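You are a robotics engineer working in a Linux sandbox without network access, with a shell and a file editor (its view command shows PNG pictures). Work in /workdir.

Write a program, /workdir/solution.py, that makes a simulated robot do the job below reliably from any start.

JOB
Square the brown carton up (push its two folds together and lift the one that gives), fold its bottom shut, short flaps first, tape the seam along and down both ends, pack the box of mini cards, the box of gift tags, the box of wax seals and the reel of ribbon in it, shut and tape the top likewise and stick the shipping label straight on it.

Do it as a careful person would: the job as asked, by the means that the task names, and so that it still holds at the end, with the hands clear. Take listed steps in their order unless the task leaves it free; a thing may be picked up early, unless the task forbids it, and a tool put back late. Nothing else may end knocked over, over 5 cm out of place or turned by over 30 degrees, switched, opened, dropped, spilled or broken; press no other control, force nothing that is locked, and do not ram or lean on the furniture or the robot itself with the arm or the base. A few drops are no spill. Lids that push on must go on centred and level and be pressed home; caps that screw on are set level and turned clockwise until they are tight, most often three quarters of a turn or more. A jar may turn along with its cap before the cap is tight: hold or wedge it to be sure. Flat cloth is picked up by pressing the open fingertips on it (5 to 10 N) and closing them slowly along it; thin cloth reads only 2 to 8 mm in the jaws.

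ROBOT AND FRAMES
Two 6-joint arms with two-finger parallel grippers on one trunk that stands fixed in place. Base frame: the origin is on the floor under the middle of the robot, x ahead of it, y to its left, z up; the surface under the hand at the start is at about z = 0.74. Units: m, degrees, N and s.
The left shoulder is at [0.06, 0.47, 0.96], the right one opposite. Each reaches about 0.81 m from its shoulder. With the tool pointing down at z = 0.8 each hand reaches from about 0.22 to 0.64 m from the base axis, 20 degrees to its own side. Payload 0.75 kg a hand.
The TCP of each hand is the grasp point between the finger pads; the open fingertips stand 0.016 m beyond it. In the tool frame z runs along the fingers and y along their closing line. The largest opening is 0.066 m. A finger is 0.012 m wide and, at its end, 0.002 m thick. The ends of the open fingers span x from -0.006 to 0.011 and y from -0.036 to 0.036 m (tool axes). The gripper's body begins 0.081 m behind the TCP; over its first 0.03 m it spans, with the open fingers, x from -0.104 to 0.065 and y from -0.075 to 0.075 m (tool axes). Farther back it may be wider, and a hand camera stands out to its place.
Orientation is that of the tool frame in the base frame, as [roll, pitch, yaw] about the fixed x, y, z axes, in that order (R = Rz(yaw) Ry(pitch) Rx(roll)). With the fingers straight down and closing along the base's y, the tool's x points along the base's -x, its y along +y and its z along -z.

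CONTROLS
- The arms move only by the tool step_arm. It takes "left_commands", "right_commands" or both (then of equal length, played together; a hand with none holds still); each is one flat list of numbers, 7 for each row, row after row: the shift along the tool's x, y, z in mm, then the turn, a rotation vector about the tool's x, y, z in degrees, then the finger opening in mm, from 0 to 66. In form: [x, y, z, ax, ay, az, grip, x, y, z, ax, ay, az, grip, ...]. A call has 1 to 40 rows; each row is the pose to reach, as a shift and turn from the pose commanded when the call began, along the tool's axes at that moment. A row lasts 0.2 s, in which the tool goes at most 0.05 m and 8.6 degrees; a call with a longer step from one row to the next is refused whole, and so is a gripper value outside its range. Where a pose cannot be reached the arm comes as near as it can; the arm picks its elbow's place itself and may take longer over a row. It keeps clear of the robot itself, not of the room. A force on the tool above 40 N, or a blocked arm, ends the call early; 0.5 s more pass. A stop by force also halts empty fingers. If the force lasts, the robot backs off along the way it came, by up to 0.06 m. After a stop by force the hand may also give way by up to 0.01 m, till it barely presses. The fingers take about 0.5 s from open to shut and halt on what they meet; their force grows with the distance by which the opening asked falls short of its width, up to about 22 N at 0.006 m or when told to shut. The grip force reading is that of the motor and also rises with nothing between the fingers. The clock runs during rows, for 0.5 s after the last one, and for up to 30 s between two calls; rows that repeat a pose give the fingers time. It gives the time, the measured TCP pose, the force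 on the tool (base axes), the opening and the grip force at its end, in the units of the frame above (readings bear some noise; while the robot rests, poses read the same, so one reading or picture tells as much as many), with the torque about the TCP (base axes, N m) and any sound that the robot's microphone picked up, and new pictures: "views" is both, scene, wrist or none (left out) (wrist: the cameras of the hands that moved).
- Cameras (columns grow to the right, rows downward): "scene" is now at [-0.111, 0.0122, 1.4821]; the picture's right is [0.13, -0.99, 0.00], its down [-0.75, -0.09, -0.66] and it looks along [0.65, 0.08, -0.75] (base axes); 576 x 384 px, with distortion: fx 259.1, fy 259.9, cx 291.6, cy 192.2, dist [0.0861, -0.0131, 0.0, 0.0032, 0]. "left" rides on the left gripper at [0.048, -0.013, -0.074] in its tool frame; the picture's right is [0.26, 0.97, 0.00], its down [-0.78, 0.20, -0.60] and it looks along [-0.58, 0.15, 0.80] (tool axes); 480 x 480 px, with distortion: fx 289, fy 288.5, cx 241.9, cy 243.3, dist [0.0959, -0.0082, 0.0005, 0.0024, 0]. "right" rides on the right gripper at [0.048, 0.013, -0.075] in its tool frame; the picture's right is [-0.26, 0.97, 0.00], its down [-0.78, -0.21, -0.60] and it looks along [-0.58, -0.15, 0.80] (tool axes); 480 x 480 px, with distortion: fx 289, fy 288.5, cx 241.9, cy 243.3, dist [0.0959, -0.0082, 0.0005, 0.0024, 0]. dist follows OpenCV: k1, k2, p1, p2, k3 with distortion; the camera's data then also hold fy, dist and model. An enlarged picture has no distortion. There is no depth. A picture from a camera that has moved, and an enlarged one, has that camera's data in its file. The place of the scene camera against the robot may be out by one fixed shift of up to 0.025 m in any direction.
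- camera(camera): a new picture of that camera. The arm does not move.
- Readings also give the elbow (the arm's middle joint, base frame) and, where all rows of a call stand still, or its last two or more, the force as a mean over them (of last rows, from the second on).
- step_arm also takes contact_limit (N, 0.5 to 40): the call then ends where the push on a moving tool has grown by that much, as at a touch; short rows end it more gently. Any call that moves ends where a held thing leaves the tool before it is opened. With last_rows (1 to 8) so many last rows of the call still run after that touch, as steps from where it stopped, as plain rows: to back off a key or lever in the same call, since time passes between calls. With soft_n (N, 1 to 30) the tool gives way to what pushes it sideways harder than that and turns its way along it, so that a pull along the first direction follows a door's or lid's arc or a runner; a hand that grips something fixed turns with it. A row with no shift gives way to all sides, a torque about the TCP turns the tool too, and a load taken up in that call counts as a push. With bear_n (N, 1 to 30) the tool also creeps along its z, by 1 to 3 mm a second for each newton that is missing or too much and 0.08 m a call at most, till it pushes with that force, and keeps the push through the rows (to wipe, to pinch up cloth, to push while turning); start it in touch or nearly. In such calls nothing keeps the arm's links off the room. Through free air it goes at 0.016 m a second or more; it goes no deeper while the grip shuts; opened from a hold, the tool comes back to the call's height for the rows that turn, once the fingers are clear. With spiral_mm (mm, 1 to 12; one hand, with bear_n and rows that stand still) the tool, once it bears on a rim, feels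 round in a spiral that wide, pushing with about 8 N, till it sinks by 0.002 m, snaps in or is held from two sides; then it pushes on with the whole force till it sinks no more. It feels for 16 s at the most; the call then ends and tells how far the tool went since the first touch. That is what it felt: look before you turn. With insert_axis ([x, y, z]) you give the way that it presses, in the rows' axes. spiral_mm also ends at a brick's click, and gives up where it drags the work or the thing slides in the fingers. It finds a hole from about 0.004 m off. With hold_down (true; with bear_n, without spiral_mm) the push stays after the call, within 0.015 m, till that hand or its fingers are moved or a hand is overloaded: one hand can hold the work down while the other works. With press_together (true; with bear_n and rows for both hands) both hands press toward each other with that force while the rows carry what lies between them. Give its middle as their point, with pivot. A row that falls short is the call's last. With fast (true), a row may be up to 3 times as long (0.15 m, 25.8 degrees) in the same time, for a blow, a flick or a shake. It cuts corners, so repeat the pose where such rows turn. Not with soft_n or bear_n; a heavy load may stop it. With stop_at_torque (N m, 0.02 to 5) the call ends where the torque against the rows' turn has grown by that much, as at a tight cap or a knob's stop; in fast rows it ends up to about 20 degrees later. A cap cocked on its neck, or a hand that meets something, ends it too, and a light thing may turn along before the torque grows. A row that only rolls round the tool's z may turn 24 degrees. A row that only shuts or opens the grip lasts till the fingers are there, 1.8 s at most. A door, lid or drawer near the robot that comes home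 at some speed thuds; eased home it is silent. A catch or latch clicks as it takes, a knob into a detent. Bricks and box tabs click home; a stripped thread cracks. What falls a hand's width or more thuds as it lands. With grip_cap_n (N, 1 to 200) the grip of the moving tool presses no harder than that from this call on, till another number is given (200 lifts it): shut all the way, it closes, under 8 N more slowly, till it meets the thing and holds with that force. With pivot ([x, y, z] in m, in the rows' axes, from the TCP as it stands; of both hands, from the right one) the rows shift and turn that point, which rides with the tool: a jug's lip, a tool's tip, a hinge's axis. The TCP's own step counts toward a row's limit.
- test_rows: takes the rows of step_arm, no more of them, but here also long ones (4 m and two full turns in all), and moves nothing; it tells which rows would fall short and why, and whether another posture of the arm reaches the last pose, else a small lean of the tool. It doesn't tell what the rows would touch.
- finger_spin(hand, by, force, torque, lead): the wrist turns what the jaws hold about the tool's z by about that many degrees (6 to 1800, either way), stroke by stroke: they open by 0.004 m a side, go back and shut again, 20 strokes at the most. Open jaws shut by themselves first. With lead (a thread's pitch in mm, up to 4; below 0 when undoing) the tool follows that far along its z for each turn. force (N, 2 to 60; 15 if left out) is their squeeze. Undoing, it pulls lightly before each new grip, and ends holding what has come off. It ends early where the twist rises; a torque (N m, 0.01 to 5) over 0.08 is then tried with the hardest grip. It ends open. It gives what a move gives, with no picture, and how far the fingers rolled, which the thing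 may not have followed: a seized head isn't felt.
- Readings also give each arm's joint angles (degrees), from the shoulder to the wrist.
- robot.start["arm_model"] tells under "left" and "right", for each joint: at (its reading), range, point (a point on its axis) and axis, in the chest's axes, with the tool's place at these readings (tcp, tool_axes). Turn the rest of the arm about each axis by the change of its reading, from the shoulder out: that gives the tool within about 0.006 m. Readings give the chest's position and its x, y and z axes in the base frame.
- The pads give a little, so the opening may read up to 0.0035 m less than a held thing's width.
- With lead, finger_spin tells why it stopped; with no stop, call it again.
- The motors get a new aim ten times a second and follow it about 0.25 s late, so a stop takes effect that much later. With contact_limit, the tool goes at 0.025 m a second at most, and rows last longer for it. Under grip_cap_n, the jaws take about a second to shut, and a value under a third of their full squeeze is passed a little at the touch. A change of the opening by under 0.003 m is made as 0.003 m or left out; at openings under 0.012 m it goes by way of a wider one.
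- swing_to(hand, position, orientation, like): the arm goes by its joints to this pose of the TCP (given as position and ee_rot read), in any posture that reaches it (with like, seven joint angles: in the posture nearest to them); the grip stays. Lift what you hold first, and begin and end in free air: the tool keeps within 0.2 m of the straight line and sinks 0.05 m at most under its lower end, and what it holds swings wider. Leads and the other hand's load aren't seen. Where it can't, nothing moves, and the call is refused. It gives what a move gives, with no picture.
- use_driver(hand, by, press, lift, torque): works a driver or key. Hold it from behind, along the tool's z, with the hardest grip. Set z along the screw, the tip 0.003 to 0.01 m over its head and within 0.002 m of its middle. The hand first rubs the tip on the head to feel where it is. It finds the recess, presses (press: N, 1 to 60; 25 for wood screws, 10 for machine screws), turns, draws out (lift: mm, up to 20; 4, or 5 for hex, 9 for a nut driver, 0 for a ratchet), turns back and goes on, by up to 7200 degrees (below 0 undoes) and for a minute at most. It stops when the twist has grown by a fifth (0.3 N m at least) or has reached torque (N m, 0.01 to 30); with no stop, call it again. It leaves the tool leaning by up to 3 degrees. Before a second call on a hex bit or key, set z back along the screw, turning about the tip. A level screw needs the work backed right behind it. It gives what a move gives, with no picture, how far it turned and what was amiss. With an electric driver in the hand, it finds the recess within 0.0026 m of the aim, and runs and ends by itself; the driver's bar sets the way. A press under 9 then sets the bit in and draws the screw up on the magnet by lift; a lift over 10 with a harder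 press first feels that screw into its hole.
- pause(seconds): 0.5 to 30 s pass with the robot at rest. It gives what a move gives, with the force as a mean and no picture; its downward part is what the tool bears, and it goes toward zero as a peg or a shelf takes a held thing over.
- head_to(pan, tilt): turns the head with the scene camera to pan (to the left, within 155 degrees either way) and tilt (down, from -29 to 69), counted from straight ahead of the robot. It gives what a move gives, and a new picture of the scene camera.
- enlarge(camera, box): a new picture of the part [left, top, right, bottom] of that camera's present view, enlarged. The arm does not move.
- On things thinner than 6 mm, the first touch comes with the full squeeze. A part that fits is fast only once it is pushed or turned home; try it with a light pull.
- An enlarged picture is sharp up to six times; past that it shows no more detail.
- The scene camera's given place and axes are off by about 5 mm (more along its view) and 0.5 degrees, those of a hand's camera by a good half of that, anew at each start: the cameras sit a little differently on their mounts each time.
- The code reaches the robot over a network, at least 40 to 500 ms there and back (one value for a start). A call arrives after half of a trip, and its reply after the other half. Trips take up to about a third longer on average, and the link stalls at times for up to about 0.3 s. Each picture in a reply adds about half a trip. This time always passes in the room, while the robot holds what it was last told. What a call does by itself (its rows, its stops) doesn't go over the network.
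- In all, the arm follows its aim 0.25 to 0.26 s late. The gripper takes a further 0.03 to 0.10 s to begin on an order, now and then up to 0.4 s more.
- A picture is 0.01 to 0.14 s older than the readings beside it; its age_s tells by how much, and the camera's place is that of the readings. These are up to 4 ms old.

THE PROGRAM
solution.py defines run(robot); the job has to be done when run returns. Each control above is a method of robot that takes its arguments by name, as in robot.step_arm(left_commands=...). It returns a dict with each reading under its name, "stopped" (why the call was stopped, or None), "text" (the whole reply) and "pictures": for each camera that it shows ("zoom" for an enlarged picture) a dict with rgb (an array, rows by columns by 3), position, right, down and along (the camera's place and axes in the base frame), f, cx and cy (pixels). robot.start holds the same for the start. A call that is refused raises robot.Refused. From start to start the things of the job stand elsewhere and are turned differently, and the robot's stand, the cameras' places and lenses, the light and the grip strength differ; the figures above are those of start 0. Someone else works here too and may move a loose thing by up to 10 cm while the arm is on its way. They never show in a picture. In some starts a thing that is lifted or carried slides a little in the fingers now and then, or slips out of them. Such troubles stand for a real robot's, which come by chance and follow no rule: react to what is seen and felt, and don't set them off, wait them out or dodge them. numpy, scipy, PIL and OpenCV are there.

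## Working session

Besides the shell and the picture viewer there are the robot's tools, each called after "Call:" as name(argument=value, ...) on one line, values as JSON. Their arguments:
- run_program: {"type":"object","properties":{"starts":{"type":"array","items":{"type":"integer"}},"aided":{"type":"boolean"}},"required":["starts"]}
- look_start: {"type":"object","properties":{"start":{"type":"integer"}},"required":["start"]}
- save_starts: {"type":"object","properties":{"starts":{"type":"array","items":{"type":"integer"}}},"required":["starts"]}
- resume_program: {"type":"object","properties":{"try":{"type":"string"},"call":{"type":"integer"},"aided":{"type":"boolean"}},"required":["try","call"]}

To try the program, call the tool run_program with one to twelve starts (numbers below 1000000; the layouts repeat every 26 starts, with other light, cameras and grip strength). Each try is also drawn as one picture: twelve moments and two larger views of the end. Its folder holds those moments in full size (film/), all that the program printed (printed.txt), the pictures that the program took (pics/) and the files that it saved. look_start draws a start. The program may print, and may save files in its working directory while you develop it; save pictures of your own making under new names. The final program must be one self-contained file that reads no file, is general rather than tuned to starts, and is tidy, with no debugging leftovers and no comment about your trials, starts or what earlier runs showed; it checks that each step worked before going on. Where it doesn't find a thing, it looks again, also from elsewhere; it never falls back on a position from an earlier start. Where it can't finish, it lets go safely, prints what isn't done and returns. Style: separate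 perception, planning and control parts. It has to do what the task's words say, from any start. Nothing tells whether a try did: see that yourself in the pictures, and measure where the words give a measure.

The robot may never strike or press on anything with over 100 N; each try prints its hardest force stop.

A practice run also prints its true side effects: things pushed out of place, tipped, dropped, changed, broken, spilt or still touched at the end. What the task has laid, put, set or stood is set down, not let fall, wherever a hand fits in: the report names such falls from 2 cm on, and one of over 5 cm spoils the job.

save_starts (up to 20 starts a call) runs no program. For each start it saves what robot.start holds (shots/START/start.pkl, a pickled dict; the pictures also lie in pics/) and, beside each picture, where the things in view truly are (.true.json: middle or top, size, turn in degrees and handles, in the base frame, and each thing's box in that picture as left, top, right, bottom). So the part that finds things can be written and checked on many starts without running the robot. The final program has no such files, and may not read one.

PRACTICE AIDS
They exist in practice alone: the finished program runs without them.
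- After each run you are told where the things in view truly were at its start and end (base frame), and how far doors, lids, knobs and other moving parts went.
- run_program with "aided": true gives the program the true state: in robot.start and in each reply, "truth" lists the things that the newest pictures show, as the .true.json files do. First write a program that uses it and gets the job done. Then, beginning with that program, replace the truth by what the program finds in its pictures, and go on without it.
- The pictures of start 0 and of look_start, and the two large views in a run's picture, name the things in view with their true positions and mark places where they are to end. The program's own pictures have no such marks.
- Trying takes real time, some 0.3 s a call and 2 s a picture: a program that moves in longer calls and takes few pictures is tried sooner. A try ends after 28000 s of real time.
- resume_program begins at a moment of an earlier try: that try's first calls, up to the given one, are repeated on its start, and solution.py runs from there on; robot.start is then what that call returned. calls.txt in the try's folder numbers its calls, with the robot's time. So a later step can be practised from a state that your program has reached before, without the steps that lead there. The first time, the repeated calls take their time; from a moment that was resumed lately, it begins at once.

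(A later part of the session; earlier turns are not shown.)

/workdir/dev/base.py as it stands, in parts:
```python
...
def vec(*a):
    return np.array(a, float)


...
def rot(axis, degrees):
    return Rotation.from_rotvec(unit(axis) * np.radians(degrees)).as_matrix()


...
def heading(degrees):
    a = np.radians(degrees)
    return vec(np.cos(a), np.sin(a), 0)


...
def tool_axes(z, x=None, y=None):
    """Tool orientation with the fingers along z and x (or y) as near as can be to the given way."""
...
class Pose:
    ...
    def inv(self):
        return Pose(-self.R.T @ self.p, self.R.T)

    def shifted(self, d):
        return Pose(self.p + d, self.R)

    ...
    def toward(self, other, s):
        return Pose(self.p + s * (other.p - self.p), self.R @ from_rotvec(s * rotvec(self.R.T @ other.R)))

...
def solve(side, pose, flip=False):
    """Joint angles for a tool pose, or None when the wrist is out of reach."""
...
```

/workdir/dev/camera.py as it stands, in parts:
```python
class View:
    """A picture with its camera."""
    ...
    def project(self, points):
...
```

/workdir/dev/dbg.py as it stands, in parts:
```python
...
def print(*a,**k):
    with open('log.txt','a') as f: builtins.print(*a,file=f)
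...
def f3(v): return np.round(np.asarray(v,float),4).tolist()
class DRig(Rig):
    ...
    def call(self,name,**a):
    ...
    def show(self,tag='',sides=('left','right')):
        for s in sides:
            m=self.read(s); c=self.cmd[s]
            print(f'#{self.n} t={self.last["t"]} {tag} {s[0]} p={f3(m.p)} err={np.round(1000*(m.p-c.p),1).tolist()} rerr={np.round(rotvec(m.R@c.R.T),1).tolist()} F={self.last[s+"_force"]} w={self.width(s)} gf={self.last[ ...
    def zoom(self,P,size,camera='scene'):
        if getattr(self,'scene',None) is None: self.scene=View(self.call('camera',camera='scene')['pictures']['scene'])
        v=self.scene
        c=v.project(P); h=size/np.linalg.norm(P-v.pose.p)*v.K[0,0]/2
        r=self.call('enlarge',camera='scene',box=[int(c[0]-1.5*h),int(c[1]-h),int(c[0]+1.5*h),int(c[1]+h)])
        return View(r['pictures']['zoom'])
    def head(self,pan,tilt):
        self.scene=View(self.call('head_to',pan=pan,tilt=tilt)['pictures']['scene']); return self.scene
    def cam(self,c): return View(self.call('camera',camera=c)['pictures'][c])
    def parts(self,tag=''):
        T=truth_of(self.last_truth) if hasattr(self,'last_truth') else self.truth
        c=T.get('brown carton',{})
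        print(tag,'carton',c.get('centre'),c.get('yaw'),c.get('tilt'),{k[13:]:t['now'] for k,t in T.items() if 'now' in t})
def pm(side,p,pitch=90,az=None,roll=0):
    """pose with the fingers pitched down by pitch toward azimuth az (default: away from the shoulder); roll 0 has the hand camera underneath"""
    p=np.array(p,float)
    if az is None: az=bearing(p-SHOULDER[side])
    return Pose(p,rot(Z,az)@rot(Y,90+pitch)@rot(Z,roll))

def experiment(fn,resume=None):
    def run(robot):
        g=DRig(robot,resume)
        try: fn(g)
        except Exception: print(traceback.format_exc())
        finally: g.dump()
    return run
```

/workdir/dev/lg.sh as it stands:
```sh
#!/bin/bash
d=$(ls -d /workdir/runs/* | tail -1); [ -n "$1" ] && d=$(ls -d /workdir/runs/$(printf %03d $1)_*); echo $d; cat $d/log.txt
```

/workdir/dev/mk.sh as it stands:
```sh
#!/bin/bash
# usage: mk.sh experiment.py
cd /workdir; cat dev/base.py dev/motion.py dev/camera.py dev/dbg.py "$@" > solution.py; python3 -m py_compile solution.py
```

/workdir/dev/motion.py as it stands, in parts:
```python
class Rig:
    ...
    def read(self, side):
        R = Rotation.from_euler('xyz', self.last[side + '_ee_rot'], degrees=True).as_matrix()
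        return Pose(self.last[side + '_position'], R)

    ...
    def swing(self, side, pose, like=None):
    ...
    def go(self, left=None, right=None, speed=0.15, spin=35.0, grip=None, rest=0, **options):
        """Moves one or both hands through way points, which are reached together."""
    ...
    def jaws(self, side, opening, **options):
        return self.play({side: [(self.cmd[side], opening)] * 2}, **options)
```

View /workdir/out/m.png

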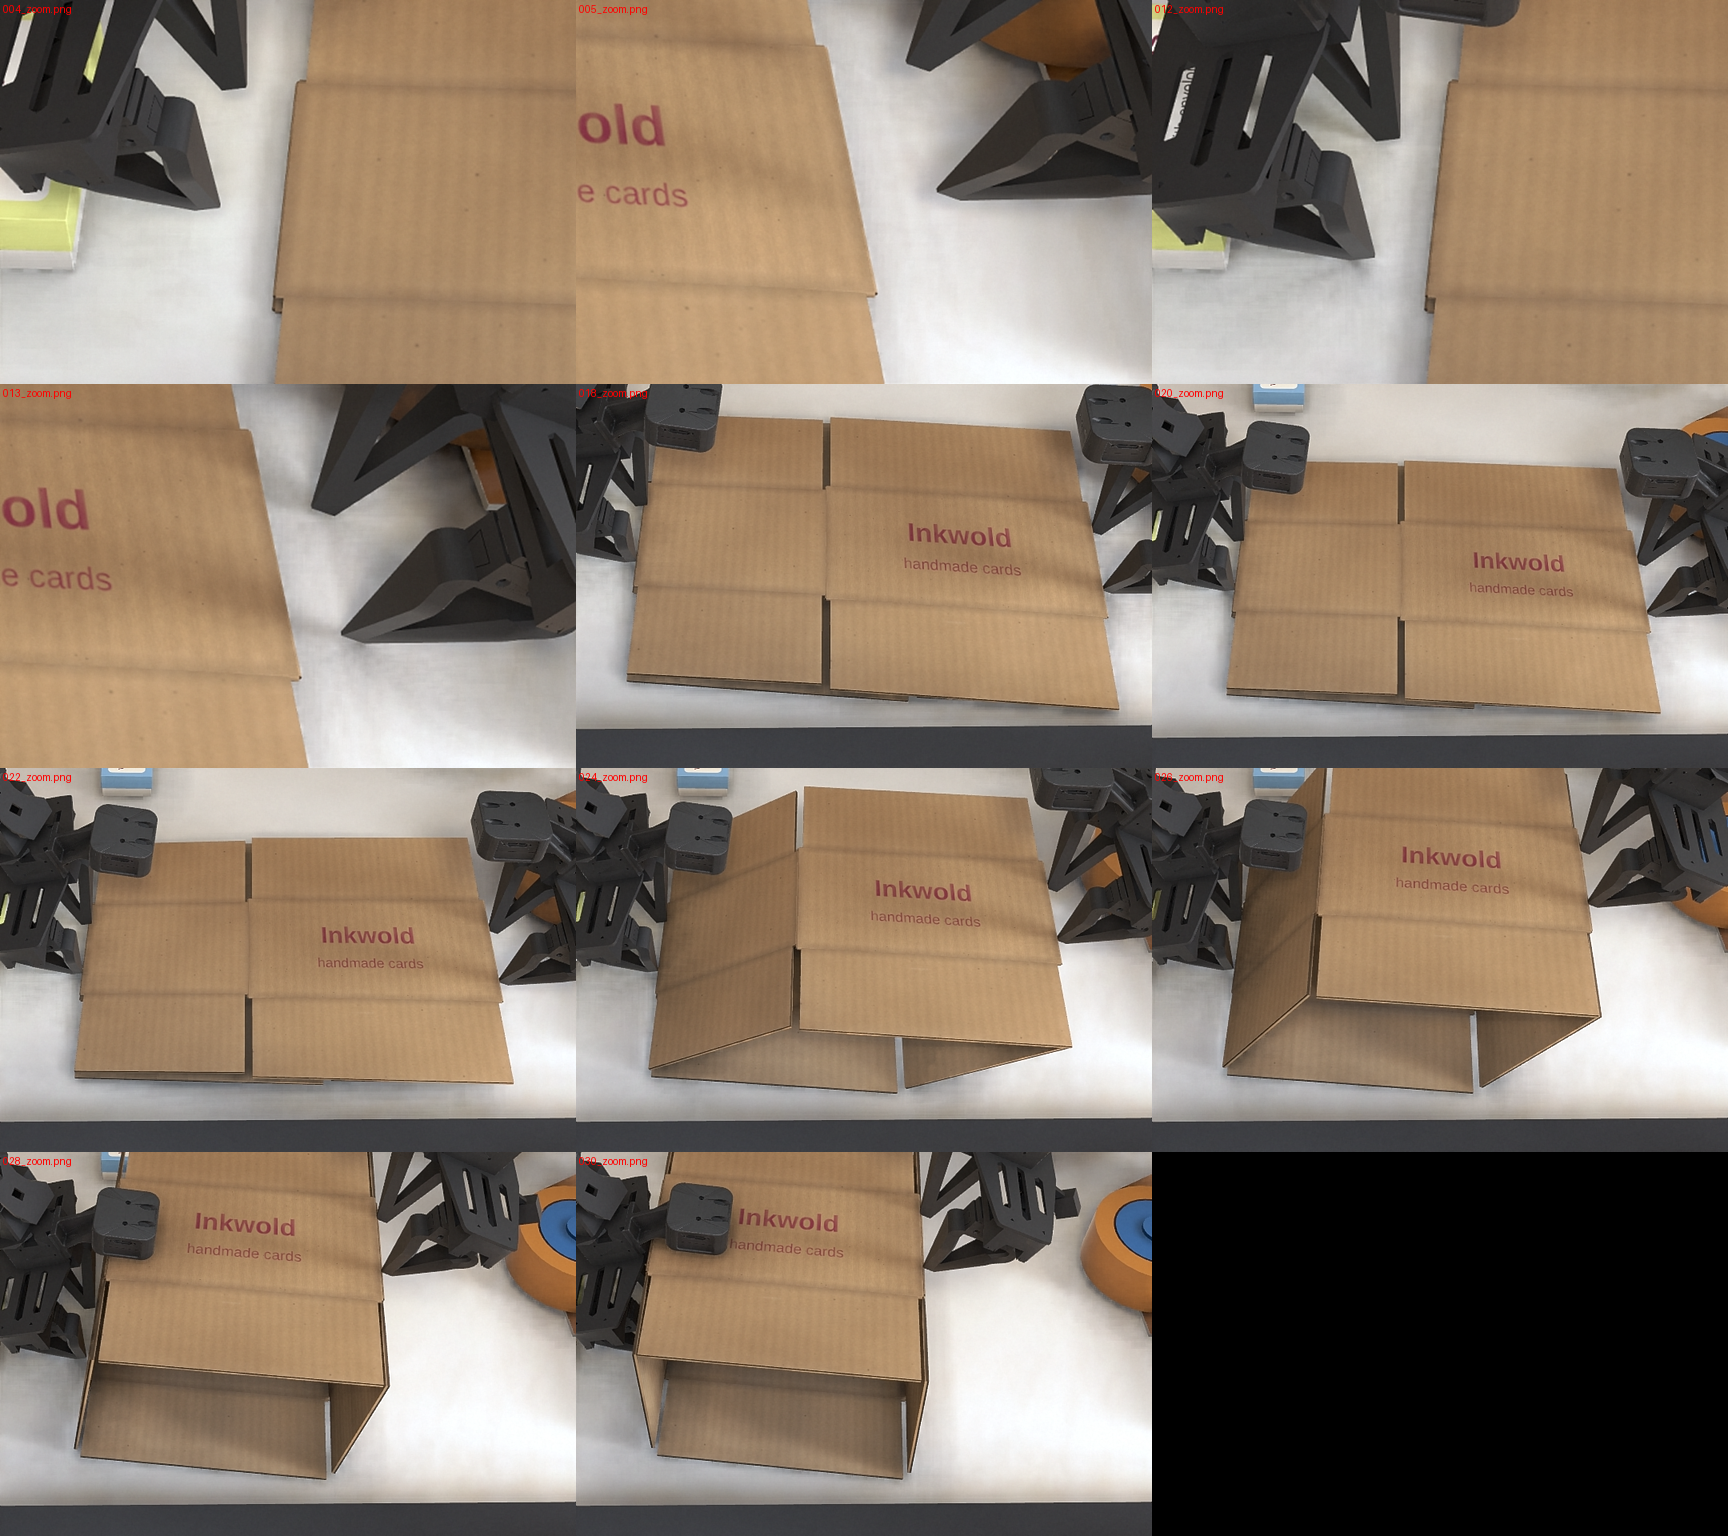

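```bash
cd /workdir; cat >> dev/dbg.py <<'E'
def tipat(side,p,pitch,az,roll=0,tip=vec(0.0025,0,0.016)):
    P=pm(side,p,pitch,az,roll); return P.shifted(-P.R@tip)
E
cat > exp/e3.py <<'E'
def main(g):
    c=g.truth['brown carton']; yaw=c['yaw']; ex=heading(yaw); C=vec(*c['centre'][:2],0.74)
    def look(tag): g.zoom(C+0.05*Z,0.3); g.parts(tag)
    g.go(right=g.cmd['right'].shifted(0.09*ex+0.02*Z),speed=0.05); look('released')
    g.call('pause',seconds=5); look('5s')
    # over-fold with the left hand leaning far back
    c=g.truth['brown carton']; C=vec(*c['centre'][:2],0.74); ex=heading(c['yaw']); yaw=c['yaw']
    Lf=C-0.1*ex; H=C+0.1*ex
    g.go(left=[g.cmd['left'].shifted(-0.02*ex+0.01*Z),tipat('left',Lf-0.01*ex+0.005*Z,45,yaw)],speed=0.05); g.show('lean',['left'])
    rp=lambda p: tipat('right',p,55,yaw+180)
    arc=lambda a,r=0.12: rp(H+r*(np.cos(np.radians(a))*ex+np.sin(np.radians(a))*Z))
    for top in (100,112):
        g.go(right=[arc(a) for a in (55,65,75,85,95,top)],speed=0.05); g.show(f'{top}',['right']); look(f'at {top}')
        g.go(right=[arc(a) for a in (95,80,65,55)],speed=0.08); look('rel')
    g.call('pause',seconds=20); look('20s')
run=experiment(main,('005_start5',30))
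E
dev/mk.sh exp/e3.py
```

```text
(no output)
```

Call:
resume_program(try="005_start5", call=30, aided=true)

```text
start 5: the program ran to its end; ended at 82 s after 16 calls; force stops 0; side effects: order left is still touched; picture: runs/006_start5/film.png
truly, at the start (base frame, m): brown carton middle [0.365, -0.058, 0.741], turned -94.0 degrees; box of mini cards middle [0.387, 0.144, 0.757], turned -2.0 degrees; brown carton inside top [0.32, -0.055, 0.813], turned -94.0 degrees; box of gift tags middle [0.351, 0.258, 0.754], turned 112.0 degrees; box of wax seals middle [0.589, 0.007, 0.755], turned -1.0 degrees; reel of ribbon middle [0.567, 0.216, 0.754], turned 12.0 degrees; shipping label middle [0.636, -0.347, 0.815], turned -68.0 degrees; brown carton left wall middle [0.367, -0.028, 0.747], turned to 2.0 degrees (shut 90.0, open 0.0); brown carton left bottom flap middle [0.285, -0.023, 0.747], turned to 0.0 degrees (shut 90.0, open 0.0); brown carton back wall middle [0.356, -0.197, 0.75], turned to 178.0 degrees (shut 90.0, open 0.0); brown carton back bottom flap middle [0.271, -0.192, 0.75], turned to 0.0 degrees (shut 90.0, open 0.0); brown carton front bottom flap middle [0.28, -0.052, 0.741], turned to 0.0 degrees (shut 90.0, open 0.0); brown carton left top flap middle [0.449, -0.033, 0.747], turned to 0.0 degrees (shut 90.0, open 0.0); brown carton back top flap middle [0.441, -0.203, 0.75], turned to 0.0 degrees (shut 90.0, open 0.0); brown carton front top flap middle [0.45, -0.063, 0.741], turned to 0.0 degrees (shut 90.0, open 0.0); blue tape gun middle [0.411, -0.404, 0.769], turned 1.0 degrees
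truly, at the end (base frame, m): brown carton middle [0.36, -0.076, 0.741], turned -99.0 degrees; box of mini cards middle [0.387, 0.144, 0.757], turned -2.0 degrees; brown carton inside top [0.316, -0.07, 0.813], turned -99.0 degrees; box of gift tags middle [0.351, 0.258, 0.754], turned 112.0 degrees; box of wax seals middle [0.589, 0.007, 0.755], turned -1.0 degrees; reel of ribbon middle [0.567, 0.216, 0.754], turned 12.0 degrees; shipping label middle [0.636, -0.347, 0.815], turned -68.0 degrees; brown carton back wall middle [0.344, -0.187, 0.829], turned to 143.1 degrees (shut 90.0, open 0.0); brown carton right wall middle [0.337, -0.232, 0.784], turned to 36.9 degrees (shut 90.0, open 0.0); brown carton left wall middle [0.367, -0.032, 0.786], turned to 36.9 degrees (shut 90.0, open 0.0); brown carton left bottom flap middle [0.286, -0.02, 0.786], turned to 1.1 degrees (shut 90.0, open 0.0); brown carton right bottom flap middle [0.256, -0.219, 0.784], turned to -0.0 degrees (shut 90.0, open 0.0); brown carton back bottom flap middle [0.259, -0.174, 0.829], turned to -0.0 degrees (shut 90.0, open 0.0); brown carton right top flap middle [0.418, -0.244, 0.784], turned to -0.0 degrees (shut 90.0, open 0.0); brown carton back top flap middle [0.428, -0.2, 0.829], turned to 0.0 degrees (shut 90.0, open 0.0); brown carton left top flap middle [0.448, -0.044, 0.786], turned to 0.0 degrees (shut 90.0, open 0.0)
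truly, parts that move: brown carton left wall turns from 90 (shut) to 0 (open) degrees: 2 at the start, 2 to 93.2 on the way, 36.9 at the end; brown carton left bottom flap turns from 90 (shut) to 0 (open) degrees: 0 at the start, 0 to 1.1 on the way, 1.1 at the end; brown carton back wall turns from 90 (shut) to 0 (open) degrees: 178 at the start, 86.8 to 178 on the way, 143.1 at the end; brown carton back bottom flap turns from 90 (shut) to 0 (open) degrees: 0 at the start, 0 to 0 on the way, -0 at the end; brown carton front bottom flap turns from 90 (shut) to 0 (open) degrees: 0 at the start, 0 to 0.5 on the way, 0.5 at the end; brown carton left top flap turns from 90 (shut) to 0 (open) degrees: 0 at the start, 0 to 0 on the way, 0 at the end; brown carton back top flap turns from 90 (shut) to 0 (open) degrees: 0 at the start, 0 to 0 on the way, 0 at the end; brown carton front top flap turns from 90 (shut) to 0 (open) degrees: 0 at the start, 0 to 0.2 on the way, 0.2 at the end
```

```bash
cd /workdir; dev/lg.sh; dev/mm.py 4 0.7 - L7
```

```text
/workdir/runs/006_start5
released carton [0.359, -0.076, 0.741] -98.0 0 {'left wall': 89.8, 'left bottom flap': 1.1, 'left top flap': 0.0, 'right wall': 89.8, 'right top flap': -0.0, 'front bottom flap': 0.2, 'right bottom flap': -0.0, 'front top flap': 0.2, 'back wall': 90.2}
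5s carton [0.359, -0.077, 0.741] -98.0 0 {'left wall': 89.8, 'left bottom flap': 1.1, 'left top flap': 0.0, 'right wall': 89.8, 'right top flap': -0.0, 'front bottom flap': 0.2, 'right bottom flap': -0.0, 'front top flap': 0.2, 'back wall': 90.2}
#36 t=46.2 lean l p=[0.3795, 0.0369, 0.7691] err=[3.9, -4.5, 11.0] rerr=[-0.3, -1.4, -0.4] F=[0.7, -1.2, 6.1] w=0.0499 gf=0.0 q=[41, 43, 96, 74, 38, -119]
#37 t=51.1 100 r p=[0.3462, -0.1632, 0.8762] err=[-0.8, -0.7, 3.5] rerr=[0.3, 0.1, 0.1] F=[-9.6, -7.7, 1.7] w=0.0499 gf=0.0 q=[35, 10, 123, 52, 32, -88]
at 100 carton [0.361, -0.076, 0.741] -99.0 0 {'back wall': 141.2, 'left wall': 38.9, 'back bottom flap': -0.0, 'left bottom flap': 1.1, 'back top flap': 0.0, 'right wall': 38.8, 'left top flap': 0.0, 'front bottom flap': 0.5, 'right bottom flap': -0.0}
rel carton [0.361, -0.076, 0.741] -99.0 0 {'back wall': 142.2, 'right wall': 37.8, 'left wall': 37.8, 'left bottom flap': 1.1, 'right top flap': -0.0, 'right bottom flap': -0.0, 'back top flap': 0.0, 'back bottom flap': -0.0, 'left top flap': 0.0}
#41 t=57.3 112 r p=[0.3486, -0.1413, 0.8688] err=[-1.7, -2.7, 3.0] rerr=[0.3, 0.1, 0.1] F=[-9.3, -9.8, 2.9] w=0.0499 gf=0.0 q=[38, 14, 120, 52, 31, -86]
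at 112 carton [0.36, -0.076, 0.741] -99.0 0 {'back wall': 142.5, 'left wall': 37.5, 'left bottom flap': 1.1, 'back bottom flap': -0.0, 'back top flap': 0.0, 'left top flap': 0.0, 'right wall': 37.5, 'front bottom flap': 0.5, 'front top flap': 0.2}
rel carton [0.36, -0.076, 0.741] -99.0 0 {'back wall': 143.0, 'right wall': 37.0, 'left wall': 37.0, 'left bottom flap': 1.1, 'right bottom flap': -0.0, 'right top flap': -0.0, 'back bottom flap': -0.0, 'back top flap': 0.0, 'left top flap': 0.0}
20s carton [0.36, -0.076, 0.741] -99.0 0 {'back wall': 143.1, 'right wall': 36.9, 'left wall': 36.9, 'left bottom flap': 1.1, 'right bottom flap': -0.0, 'back bottom flap': -0.0, 'right top flap': -0.0, 'back top flap': 0.0, 'left top flap': 0.0}
wall 57 s, sim 81.7
/workdir/runs/006_start5 7 (1612, 536)
```

View /workdir/out/m.png

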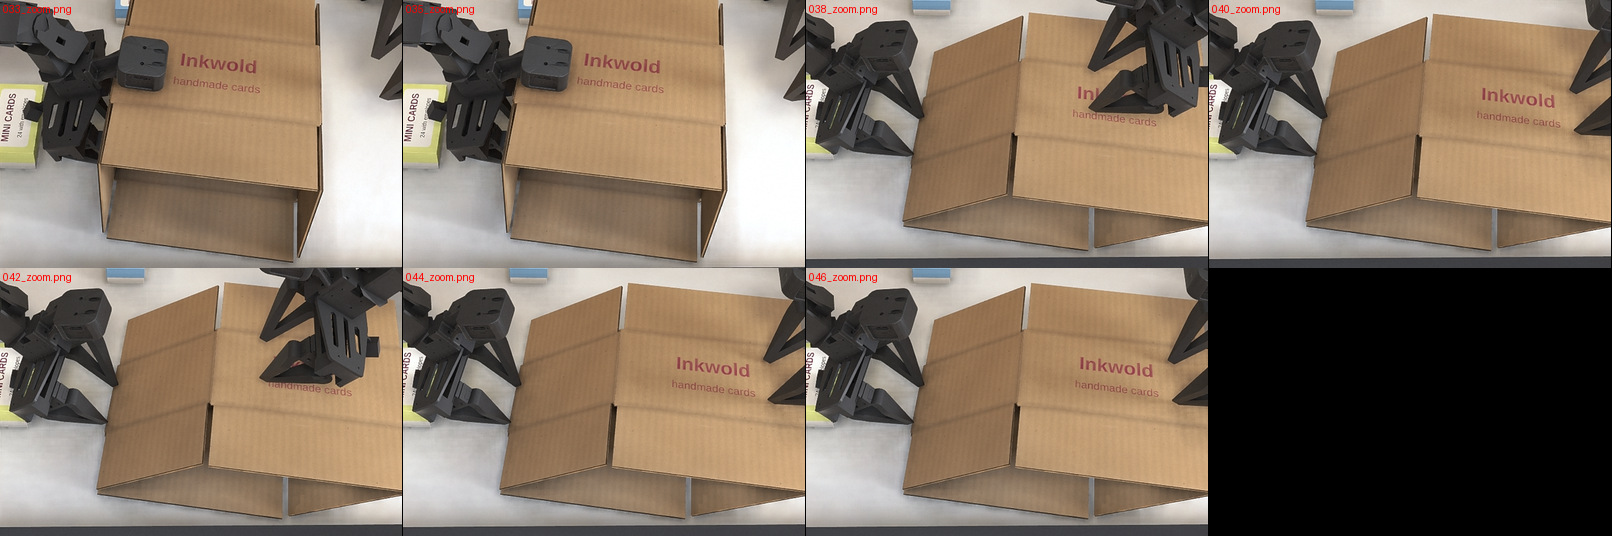

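```bash
cd /workdir; cat > dev/tools.py <<'E'
import sys,json,pickle,glob
src=''.join(open('/workdir/dev/'+f).read() for f in ('base.py','motion.py','camera.py'))
exec(src)
np.set_printoptions(precision=4,suppress=True,linewidth=200)
def load_png(path):
    d=json.load(open(path[:-4]+'.json')); d['rgb']=cv2.imread(path)[...,::-1]; return View(d)
def rundir(n): return glob.glob(f'/workdir/runs/{n:03d}_*')[0]
def trace(n): return {t['n']:t for t in pickle.load(open(rundir(n)+'/trace.pkl','rb'))}
def load(n,call,cam='zoom'):
    d=dict(trace(n)[call]['pics'][cam]); d['rgb']=cv2.imread(f'{rundir(n)}/pic/{call:03d}_{cam}.png')[...,::-1]; return View(d)
def rectify(v,O,ex,ey,xr,yr,res=0.0004,grid=0.01):
    xs=np.arange(xr[0],xr[1],res); ys=np.arange(yr[1],yr[0],-res)
    P=O+xs[None,:,None]*ex+ys[:,None,None]*ey
    uv=v.project(P).astype(np.float32)
    im=cv2.remap(np.ascontiguousarray(v.rgb),uv[...,0],uv[...,1],cv2.INTER_CUBIC)
    if grid:
        for gx in np.arange(np.ceil(xr[0]/grid),xr[1]/grid):
            for gy in np.arange(np.ceil(yr[0]/grid),yr[1]/grid):
                u,w=int(round((gx*grid-xr[0])/res)),int(round((yr[1]-gy*grid)/res))
                big=gx%5==0 and gy%5==0
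                cv2.circle(im,(u,w),2 if big else 0,(255,0,0) if big else (0,255,0),-1)
                if big: cv2.putText(im,f'{int(gx)},{int(gy)}',(u+2,w-2),0,0.35,(255,0,0))
    return im
def out(im,name='m'): cv2.imwrite(f'/workdir/out/{name}.png',np.ascontiguousarray(im[...,::-1]))
E
python3 - <<'E'
exec(open('dev/tools.py').read())
v=load_png('runs/003_start0/pics/006_zoom.png')
C=vec(0.465,-0.467,0); ex=heading(10); ey=heading(100)
a=rectify(v,C+0.793*Z,ex,ey,(-0.18,0.18),(-0.08,0.08),0.0003)
v=load_png('runs/004_start0/pics/003_right.png')
b=rectify(v,C+0.793*Z,ex,ey,(-0.18,0.18),(-0.08,0.08),0.0003)
v=load_png('runs/004_start0/pics/006_right.png')
c=rectify(v,C+0.793*Z,ex,ey,(-0.18,0.18),(-0.08,0.08),0.0003)
out(np.vstack([a,b,c]))
E
```

```text
(no output)
```

View /workdir/out/m.png

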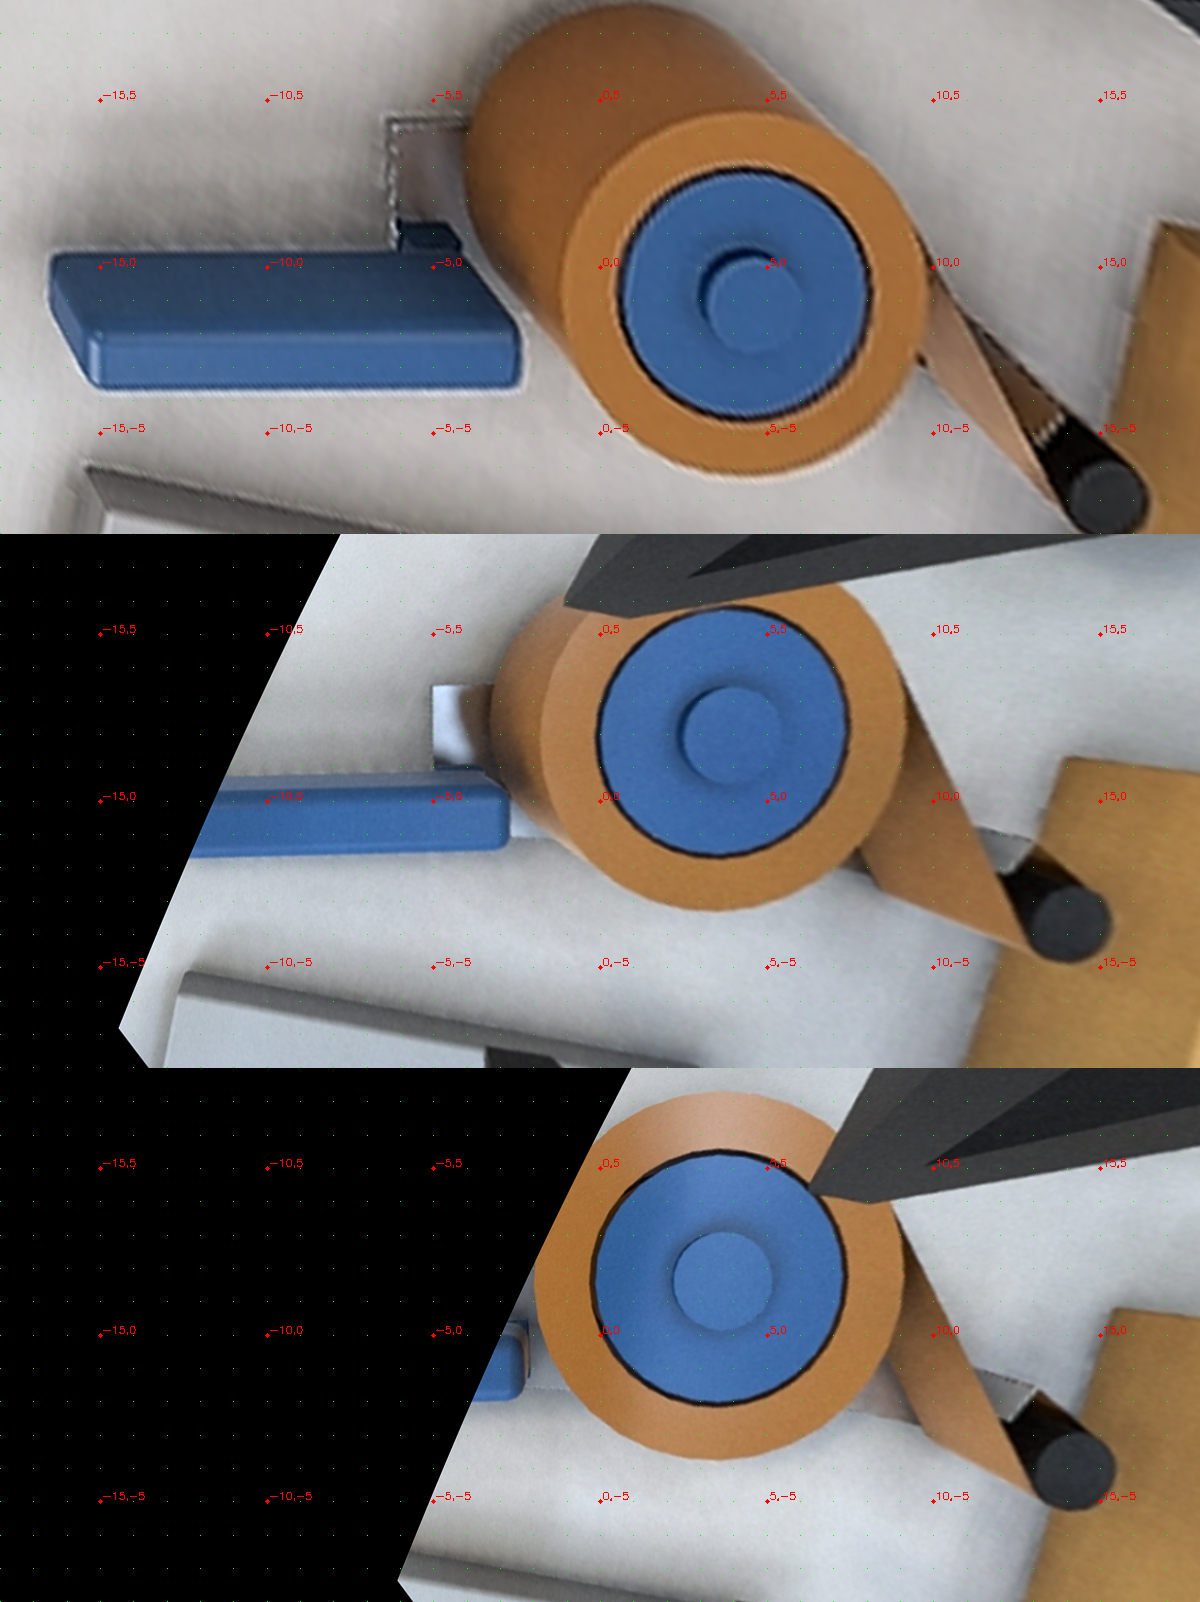

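```bash
cd /workdir; cat >> dev/dbg.py <<'E'
def reach(g,side,P,n=2,**k):
    """go to P, then correct by the readings"""
    g.go(**{side:P},**k)
    for i in range(n):
        m=g.read(side); c=g.cmd[side]
        g.go(**{side:Pose(c.p+(P.p-m.p),P.R@m.R.T@c.R)},rest=1)
def gun_log(g,tag):
    t=g.truth['blue tape gun']; print(tag,'gun',t['centre'],t['yaw'],t['tilt'],t.get('handles'),'in tool',f3(g.read('right').inv()@t['centre']),f3(g.read('right').inv()@t['handles'][0]))
E
cat > exp/e4.py <<'E'
def main(g):
    t=g.truth['blue tape gun']; G=Pose(t['centre'],rot(Z,t['yaw']))
    g.head(-25,45)
    g.swing('left',pm('left',[0.30,0.3,1.05],90,-30))
    P=pm('right',G@vec(-0.052,-0.019,0.0),90,t['yaw'])
    g.go(right=[g.cmd['right'].shifted(0*Z),P.shifted(0.15*Z)],grip=40,speed=0.2)
    reach(g,'right',P.shifted(0.06*Z)); g.show('above',['right']); g.cam('right')
    g.go(right=g.cmd['right'].shifted(-0.06*Z),speed=0.05); g.show('down',['right']); g.cam('right'); g.zoom(G.p,0.25)
    g.jaws('right',0); g.show('shut',['right']); g.cam('right'); gun_log(g,'shut')
    for dz in (0.02,0.03,0.1):
        g.go(right=g.cmd['right'].shifted(dz*Z),speed=0.05); g.show('up',['right']); g.zoom(g.read('right').p+0.04*X,0.25); gun_log(g,'up')
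    g.cam('right')
    g.call('pause',seconds=5); g.show('pause',['right']);g.cam('right'); gun_log(g,'5s')
    Q=Pose([0.42,-0.25,1.03],tool_axes(heading(30),x=Z))
    for s in np.linspace(0,1,6): print(solve('right',g.cmd['right'].toward(Q,s)))
    g.go(right=Q,speed=0.08,spin=20); g.show('upright',['right']); g.cam('right'); gun_log(g,'upright'); g.zoom(Q.p-0.06*Z,0.35)
run=experiment(main)
E
dev/mk.sh exp/e4.py
```

```text
(no output)
```

Call:
run_program(starts=[5], aided=true)

```text
start 5: the program ran to its end; ended at 41 s after 25 calls; force stops 0; side effects: order gun is still touched; picture: runs/007_start5/film.png
truly, at the start (base frame, m): brown carton middle [0.365, -0.058, 0.741], turned -94.0 degrees; box of mini cards middle [0.387, 0.144, 0.757], turned -2.0 degrees; brown carton inside top [0.32, -0.055, 0.813], turned -94.0 degrees; box of gift tags middle [0.351, 0.258, 0.754], turned 112.0 degrees; box of wax seals middle [0.589, 0.007, 0.755], turned -1.0 degrees; reel of ribbon middle [0.567, 0.216, 0.754], turned 12.0 degrees; shipping label middle [0.636, -0.347, 0.815], turned -68.0 degrees; brown carton left wall middle [0.367, -0.028, 0.747], turned to 2.0 degrees (shut 90.0, open 0.0); brown carton left bottom flap middle [0.285, -0.023, 0.747], turned to 0.0 degrees (shut 90.0, open 0.0); brown carton back wall middle [0.356, -0.197, 0.75], turned to 178.0 degrees (shut 90.0, open 0.0); brown carton back bottom flap middle [0.271, -0.192, 0.75], turned to 0.0 degrees (shut 90.0, open 0.0); brown carton front bottom flap middle [0.28, -0.052, 0.741], turned to 0.0 degrees (shut 90.0, open 0.0); brown carton left top flap middle [0.449, -0.033, 0.747], turned to 0.0 degrees (shut 90.0, open 0.0); brown carton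 back top flap middle [0.441, -0.203, 0.75], turned to 0.0 degrees (shut 90.0, open 0.0); brown carton front top flap middle [0.45, -0.063, 0.741], turned to 0.0 degrees (shut 90.0, open 0.0); blue tape gun middle [0.411, -0.404, 0.769], turned 1.0 degrees
truly, at the end (base frame, m): brown carton middle [0.365, -0.058, 0.741], turned -94.0 degrees; box of mini cards middle [0.387, 0.144, 0.757], turned -2.0 degrees; brown carton inside top [0.32, -0.055, 0.813], turned -94.0 degrees; box of gift tags middle [0.351, 0.258, 0.754], turned 112.0 degrees; box of wax seals middle [0.589, 0.007, 0.755], turned -1.0 degrees; reel of ribbon middle [0.567, 0.216, 0.754], turned 12.0 degrees; shipping label middle [0.636, -0.347, 0.815], turned -68.0 degrees; blue tape gun middle [0.456, -0.251, 0.971], turned 30.0 degrees; brown carton back top flap middle [0.441, -0.203, 0.75], turned to 0.0 degrees (shut 90.0, open 0.0); brown carton back wall middle [0.356, -0.197, 0.75], turned to 178.0 degrees (shut 90.0, open 0.0); brown carton back bottom flap middle [0.271, -0.192, 0.75], turned to 0.0 degrees (shut 90.0, open 0.0); brown carton front top flap middle [0.45, -0.063, 0.741], turned to 0.0 degrees (shut 90.0, open 0.0); brown carton left top flap middle [0.449, -0.033, 0.747], turned to 0.0 degrees (shut 90.0, open 0.0); brown carton left wall middle [0.367, -0.028, 0.747], turned to 2.0 degrees (shut 90.0, open 0.0); pack of tissue paper middle [0.485, 0.4, 0.748], turned 2.0 degrees; label feeder middle [0.667, -0.335, 0.777], turned -68.0 degrees
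truly, parts that move: brown carton left wall turns from 90 (shut) to 0 (open) degrees: 2 at the start, 2 to 2 on the way, 2 at the end; brown carton left bottom flap turns from 90 (shut) to 0 (open) degrees: 0 at the start, 0 to 0 on the way, 0 at the end; brown carton back wall turns from 90 (shut) to 0 (open) degrees: 178 at the start, 178 to 178 on the way, 178 at the end; brown carton back bottom flap turns from 90 (shut) to 0 (open) degrees: 0 at the start, 0 to 0 on the way, 0 at the end; brown carton front bottom flap turns from 90 (shut) to 0 (open) degrees: 0 at the start, 0 to 0 on the way, 0 at the end; brown carton left top flap turns from 90 (shut) to 0 (open) degrees: 0 at the start, 0 to 0 on the way, 0 at the end; brown carton back top flap turns from 90 (shut) to 0 (open) degrees: 0 at the start, 0 to 0 on the way, 0 at the end; brown carton front top flap turns from 90 (shut) to 0 (open) degrees: 0 at the start, 0 to 0 on the way, 0 at the end
```

```bash
cd /workdir; dev/lg.sh; dev/mm.py 4 0.8 - L11
```

```text
/workdir/runs/007_start5
#6 t=9.8 above r p=[0.3594, -0.4243, 0.8277] err=[3.0, 4.4, 4.6] rerr=[1.1, -0.7, 0.2] F=[2.5, 0.8, 7.2] w=0.04 gf=0.1 q=[9, 8, 130, 0, 42, 7]
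#8 t=12.5 down r p=[0.3603, -0.4254, 0.7676] err=[3.9, 3.3, 4.5] rerr=[1.0, -0.7, 0.2] F=[4.6, 1.4, 5.6] w=0.04 gf=0.1 q=[8, 18, 131, 0, 30, 7]
#11 t=15.0 shut r p=[0.3597, -0.4253, 0.7668] err=[3.3, 3.4, 3.7] rerr=[1.0, -0.6, -0.1] F=[3.8, -0.1, 7.0] w=0.0217 gf=30.3 q=[8, 18, 131, 0, 30, 7]
shut gun [0.411, -0.406, 0.769] 2.0 0 [[0.318, -0.427, 0.769]] in tool [-0.0516, 0.0185, -0.0022] [0.0417, -0.001, -0.0022]
#13 t=16.9 up r p=[0.352, -0.4264, 0.7749] err=[-4.4, 2.3, -8.2] rerr=[0.8, 1.4, -0.3] F=[8.7, 1.0, -14.5] w=0.0217 gf=30.3 q=[8, 17, 131, 0, 34, 8]
up gun [0.403, -0.407, 0.775] 2.0 3 [[0.31, -0.428, 0.779]] in tool [-0.0512, 0.0188, -0.002] [0.0421, -0.0011, -0.0026]
#15 t=19.1 up r p=[0.3476, -0.4272, 0.8021] err=[-8.8, 1.5, -11.0] rerr=[0.7, 2.2, -0.3] F=[-2.3, 1.6, -14.7] w=0.0217 gf=29.7 q=[8, 12, 131, 0, 40, 8]
up gun [0.4, -0.408, 0.794] 2.0 10 [[0.308, -0.428, 0.811]] in tool [-0.053, 0.0186, 0.0054] [0.04, -0.0004, -0.007]
#17 t=22.4 up r p=[0.3516, -0.4286, 0.901] err=[-4.8, 0.1, -12.1] rerr=[0.6, 2.4, -0.3] F=[-1.2, -0.3, -13.8] w=0.0217 gf=30.0 q=[8, -2, 124, 0, 61, 7]
up gun [0.396, -0.411, 0.861] 1.0 43 [[0.328, -0.429, 0.925]] in tool [-0.0466, 0.0173, 0.0375] [0.0248, -0.0003, -0.0227]
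#20 t=29.3 pause r p=[0.3531, -0.428, 0.9036] err=[-3.3, 0.7, -9.5] rerr=[0.7, 2.0, -0.3] F=[3.1, 0.1, -11.8] w=0.0217 gf=30.3 q=[8, -2, 124, 0, 61, 7]
5s gun [0.399, -0.411, 0.864] 1.0 42 [[0.33, -0.429, 0.927]] in tool [-0.0479, 0.0166, 0.0374] [0.0241, -0.0008, -0.0223]
[  8.5358  -3.3734 123.4437  -1.0426  60.6641   8.0576]
[  0.4192  -1.5165 119.3456  24.0965  66.4909  11.3877]
[ -4.7187  -1.7075 123.5925  49.4746  66.1809  16.807 ]
[ -3.9137  -3.95   133.9356  79.434   60.5836  19.401 ]
[  8.0314  -6.4321 144.7373 122.3459  52.5445  14.2089]
[  32.7137   -4.8004  146.0713 -176.5231   51.3224   -2.1745]
  #23 step_arm stopped=None ['right hand out of reach, approached as far as the arm can: row 1 (row 1: joint 4 at its end (1 is at the shoulder); short by 0.005 m and 4.0 degrees)']
#23 t=39.9 upright r p=[0.4173, -0.2566, 1.0195] err=[-2.7, -6.6, -10.5] rerr=[-2.9, 0.9, 2.8] F=[-0.5, -2.8, -5.3] w=0.0217 gf=30.3 q=[29, -5, 147, 175, 50, 1]
upright gun [0.456, -0.251, 0.971] 30.0 127 [[0.398, -0.265, 1.045]] in tool [-0.0476, 0.0146, 0.0374] [0.0248, -0.0025, -0.0218]
wall 69 s, sim 39.9
/workdir/runs/007_start5 11 (1840, 921)
```

View /workdir/out/m.png

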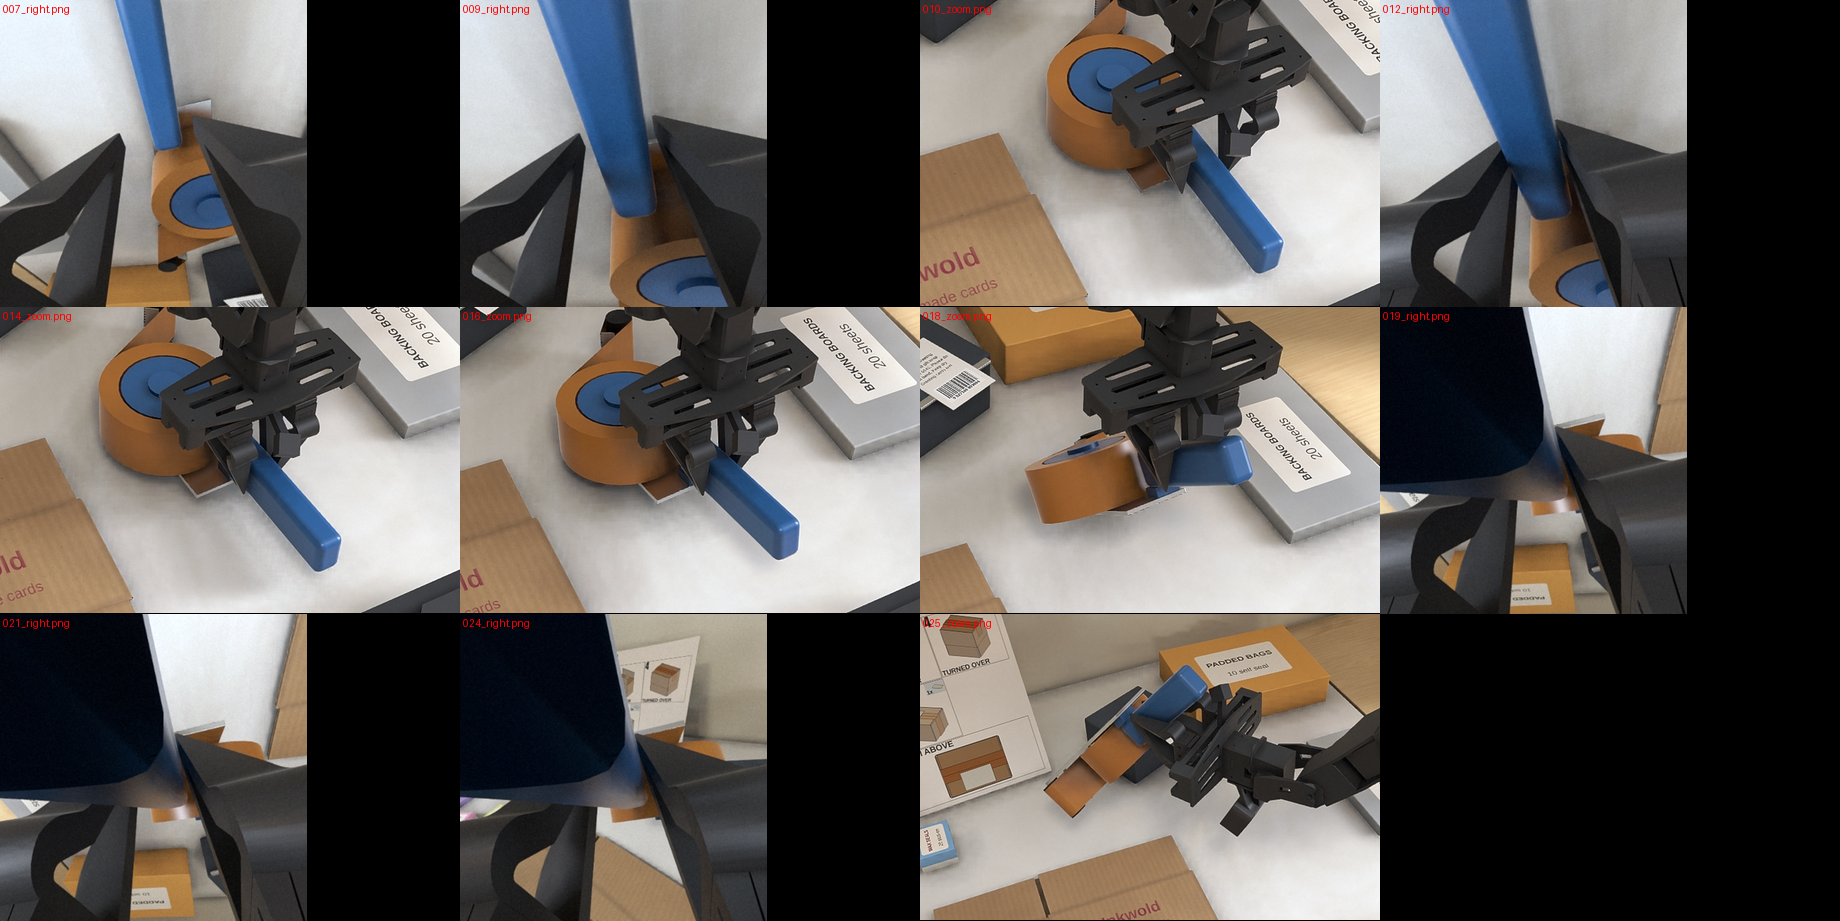

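```bash
cd /workdir; cat > exp/e5.py <<'E'
def main(g):
    t=g.truth['blue tape gun']; G=Pose(t['centre'],rot(Z,t['yaw']))
    g.head(-25,42)
    g.swing('left',pm('left',[0.30,0.3,1.05],90,-30))
    P=pm('right',G@vec(-0.102,-0.019,0.0),75,t['yaw'])
    g.go(right=[g.cmd['right'].shifted(0*Z),P.shifted(0.15*Z)],grip=40,speed=0.2)
    reach(g,'right',P.shifted(0.06*Z),1); g.show('above',['right'])
    g.go(right=g.cmd['right'].shifted(-0.06*Z),speed=0.05); g.show('down',['right'])
    g.jaws('right',0); g.show('shut',['right']); g.cam('right'); gun_log(g,'shut')
    P0=g.cmd['right']; ex=G.R[:,0]
    for dz,dx in ((0.08,0.01),(0.16,0.05),(0.22,0.1),(0.30,0.1)):
        g.go(right=P0.shifted(dz*Z+dx*ex),speed=0.08); g.show('up',['right']); g.zoom(g.read('right').p+0.04*X-0.08*Z,0.35); gun_log(g,'up')
    g.cam('right')
    P1=g.cmd['right']
    g.go(right=P1.shifted(0.03*Z),speed=0.05,rest=4); g.show('up',['right'])
    g.go(right=P1,speed=0.05,rest=4); g.show('dn',['right'])
    for pitch in (60,45):
        g.go(right=pm('right',P1.p,pitch,t['yaw']),spin=20); g.show('pitch',['right']); g.zoom(g.read('right').p+0.04*X-0.08*Z,0.35); gun_log(g,f'pitch{pitch}')
    g.cam('right')
    g.go(right=pm('right',P1.p,80,t['yaw']),spin=20); g.show('pitch',['right']); g.zoom(g.read('right').p+0.04*X-0.08*Z,0.35); gun_log(g,f'pitch80')
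run=experiment(main)
E
dev/mk.sh exp/e5.py
```

```text
(no output)
```

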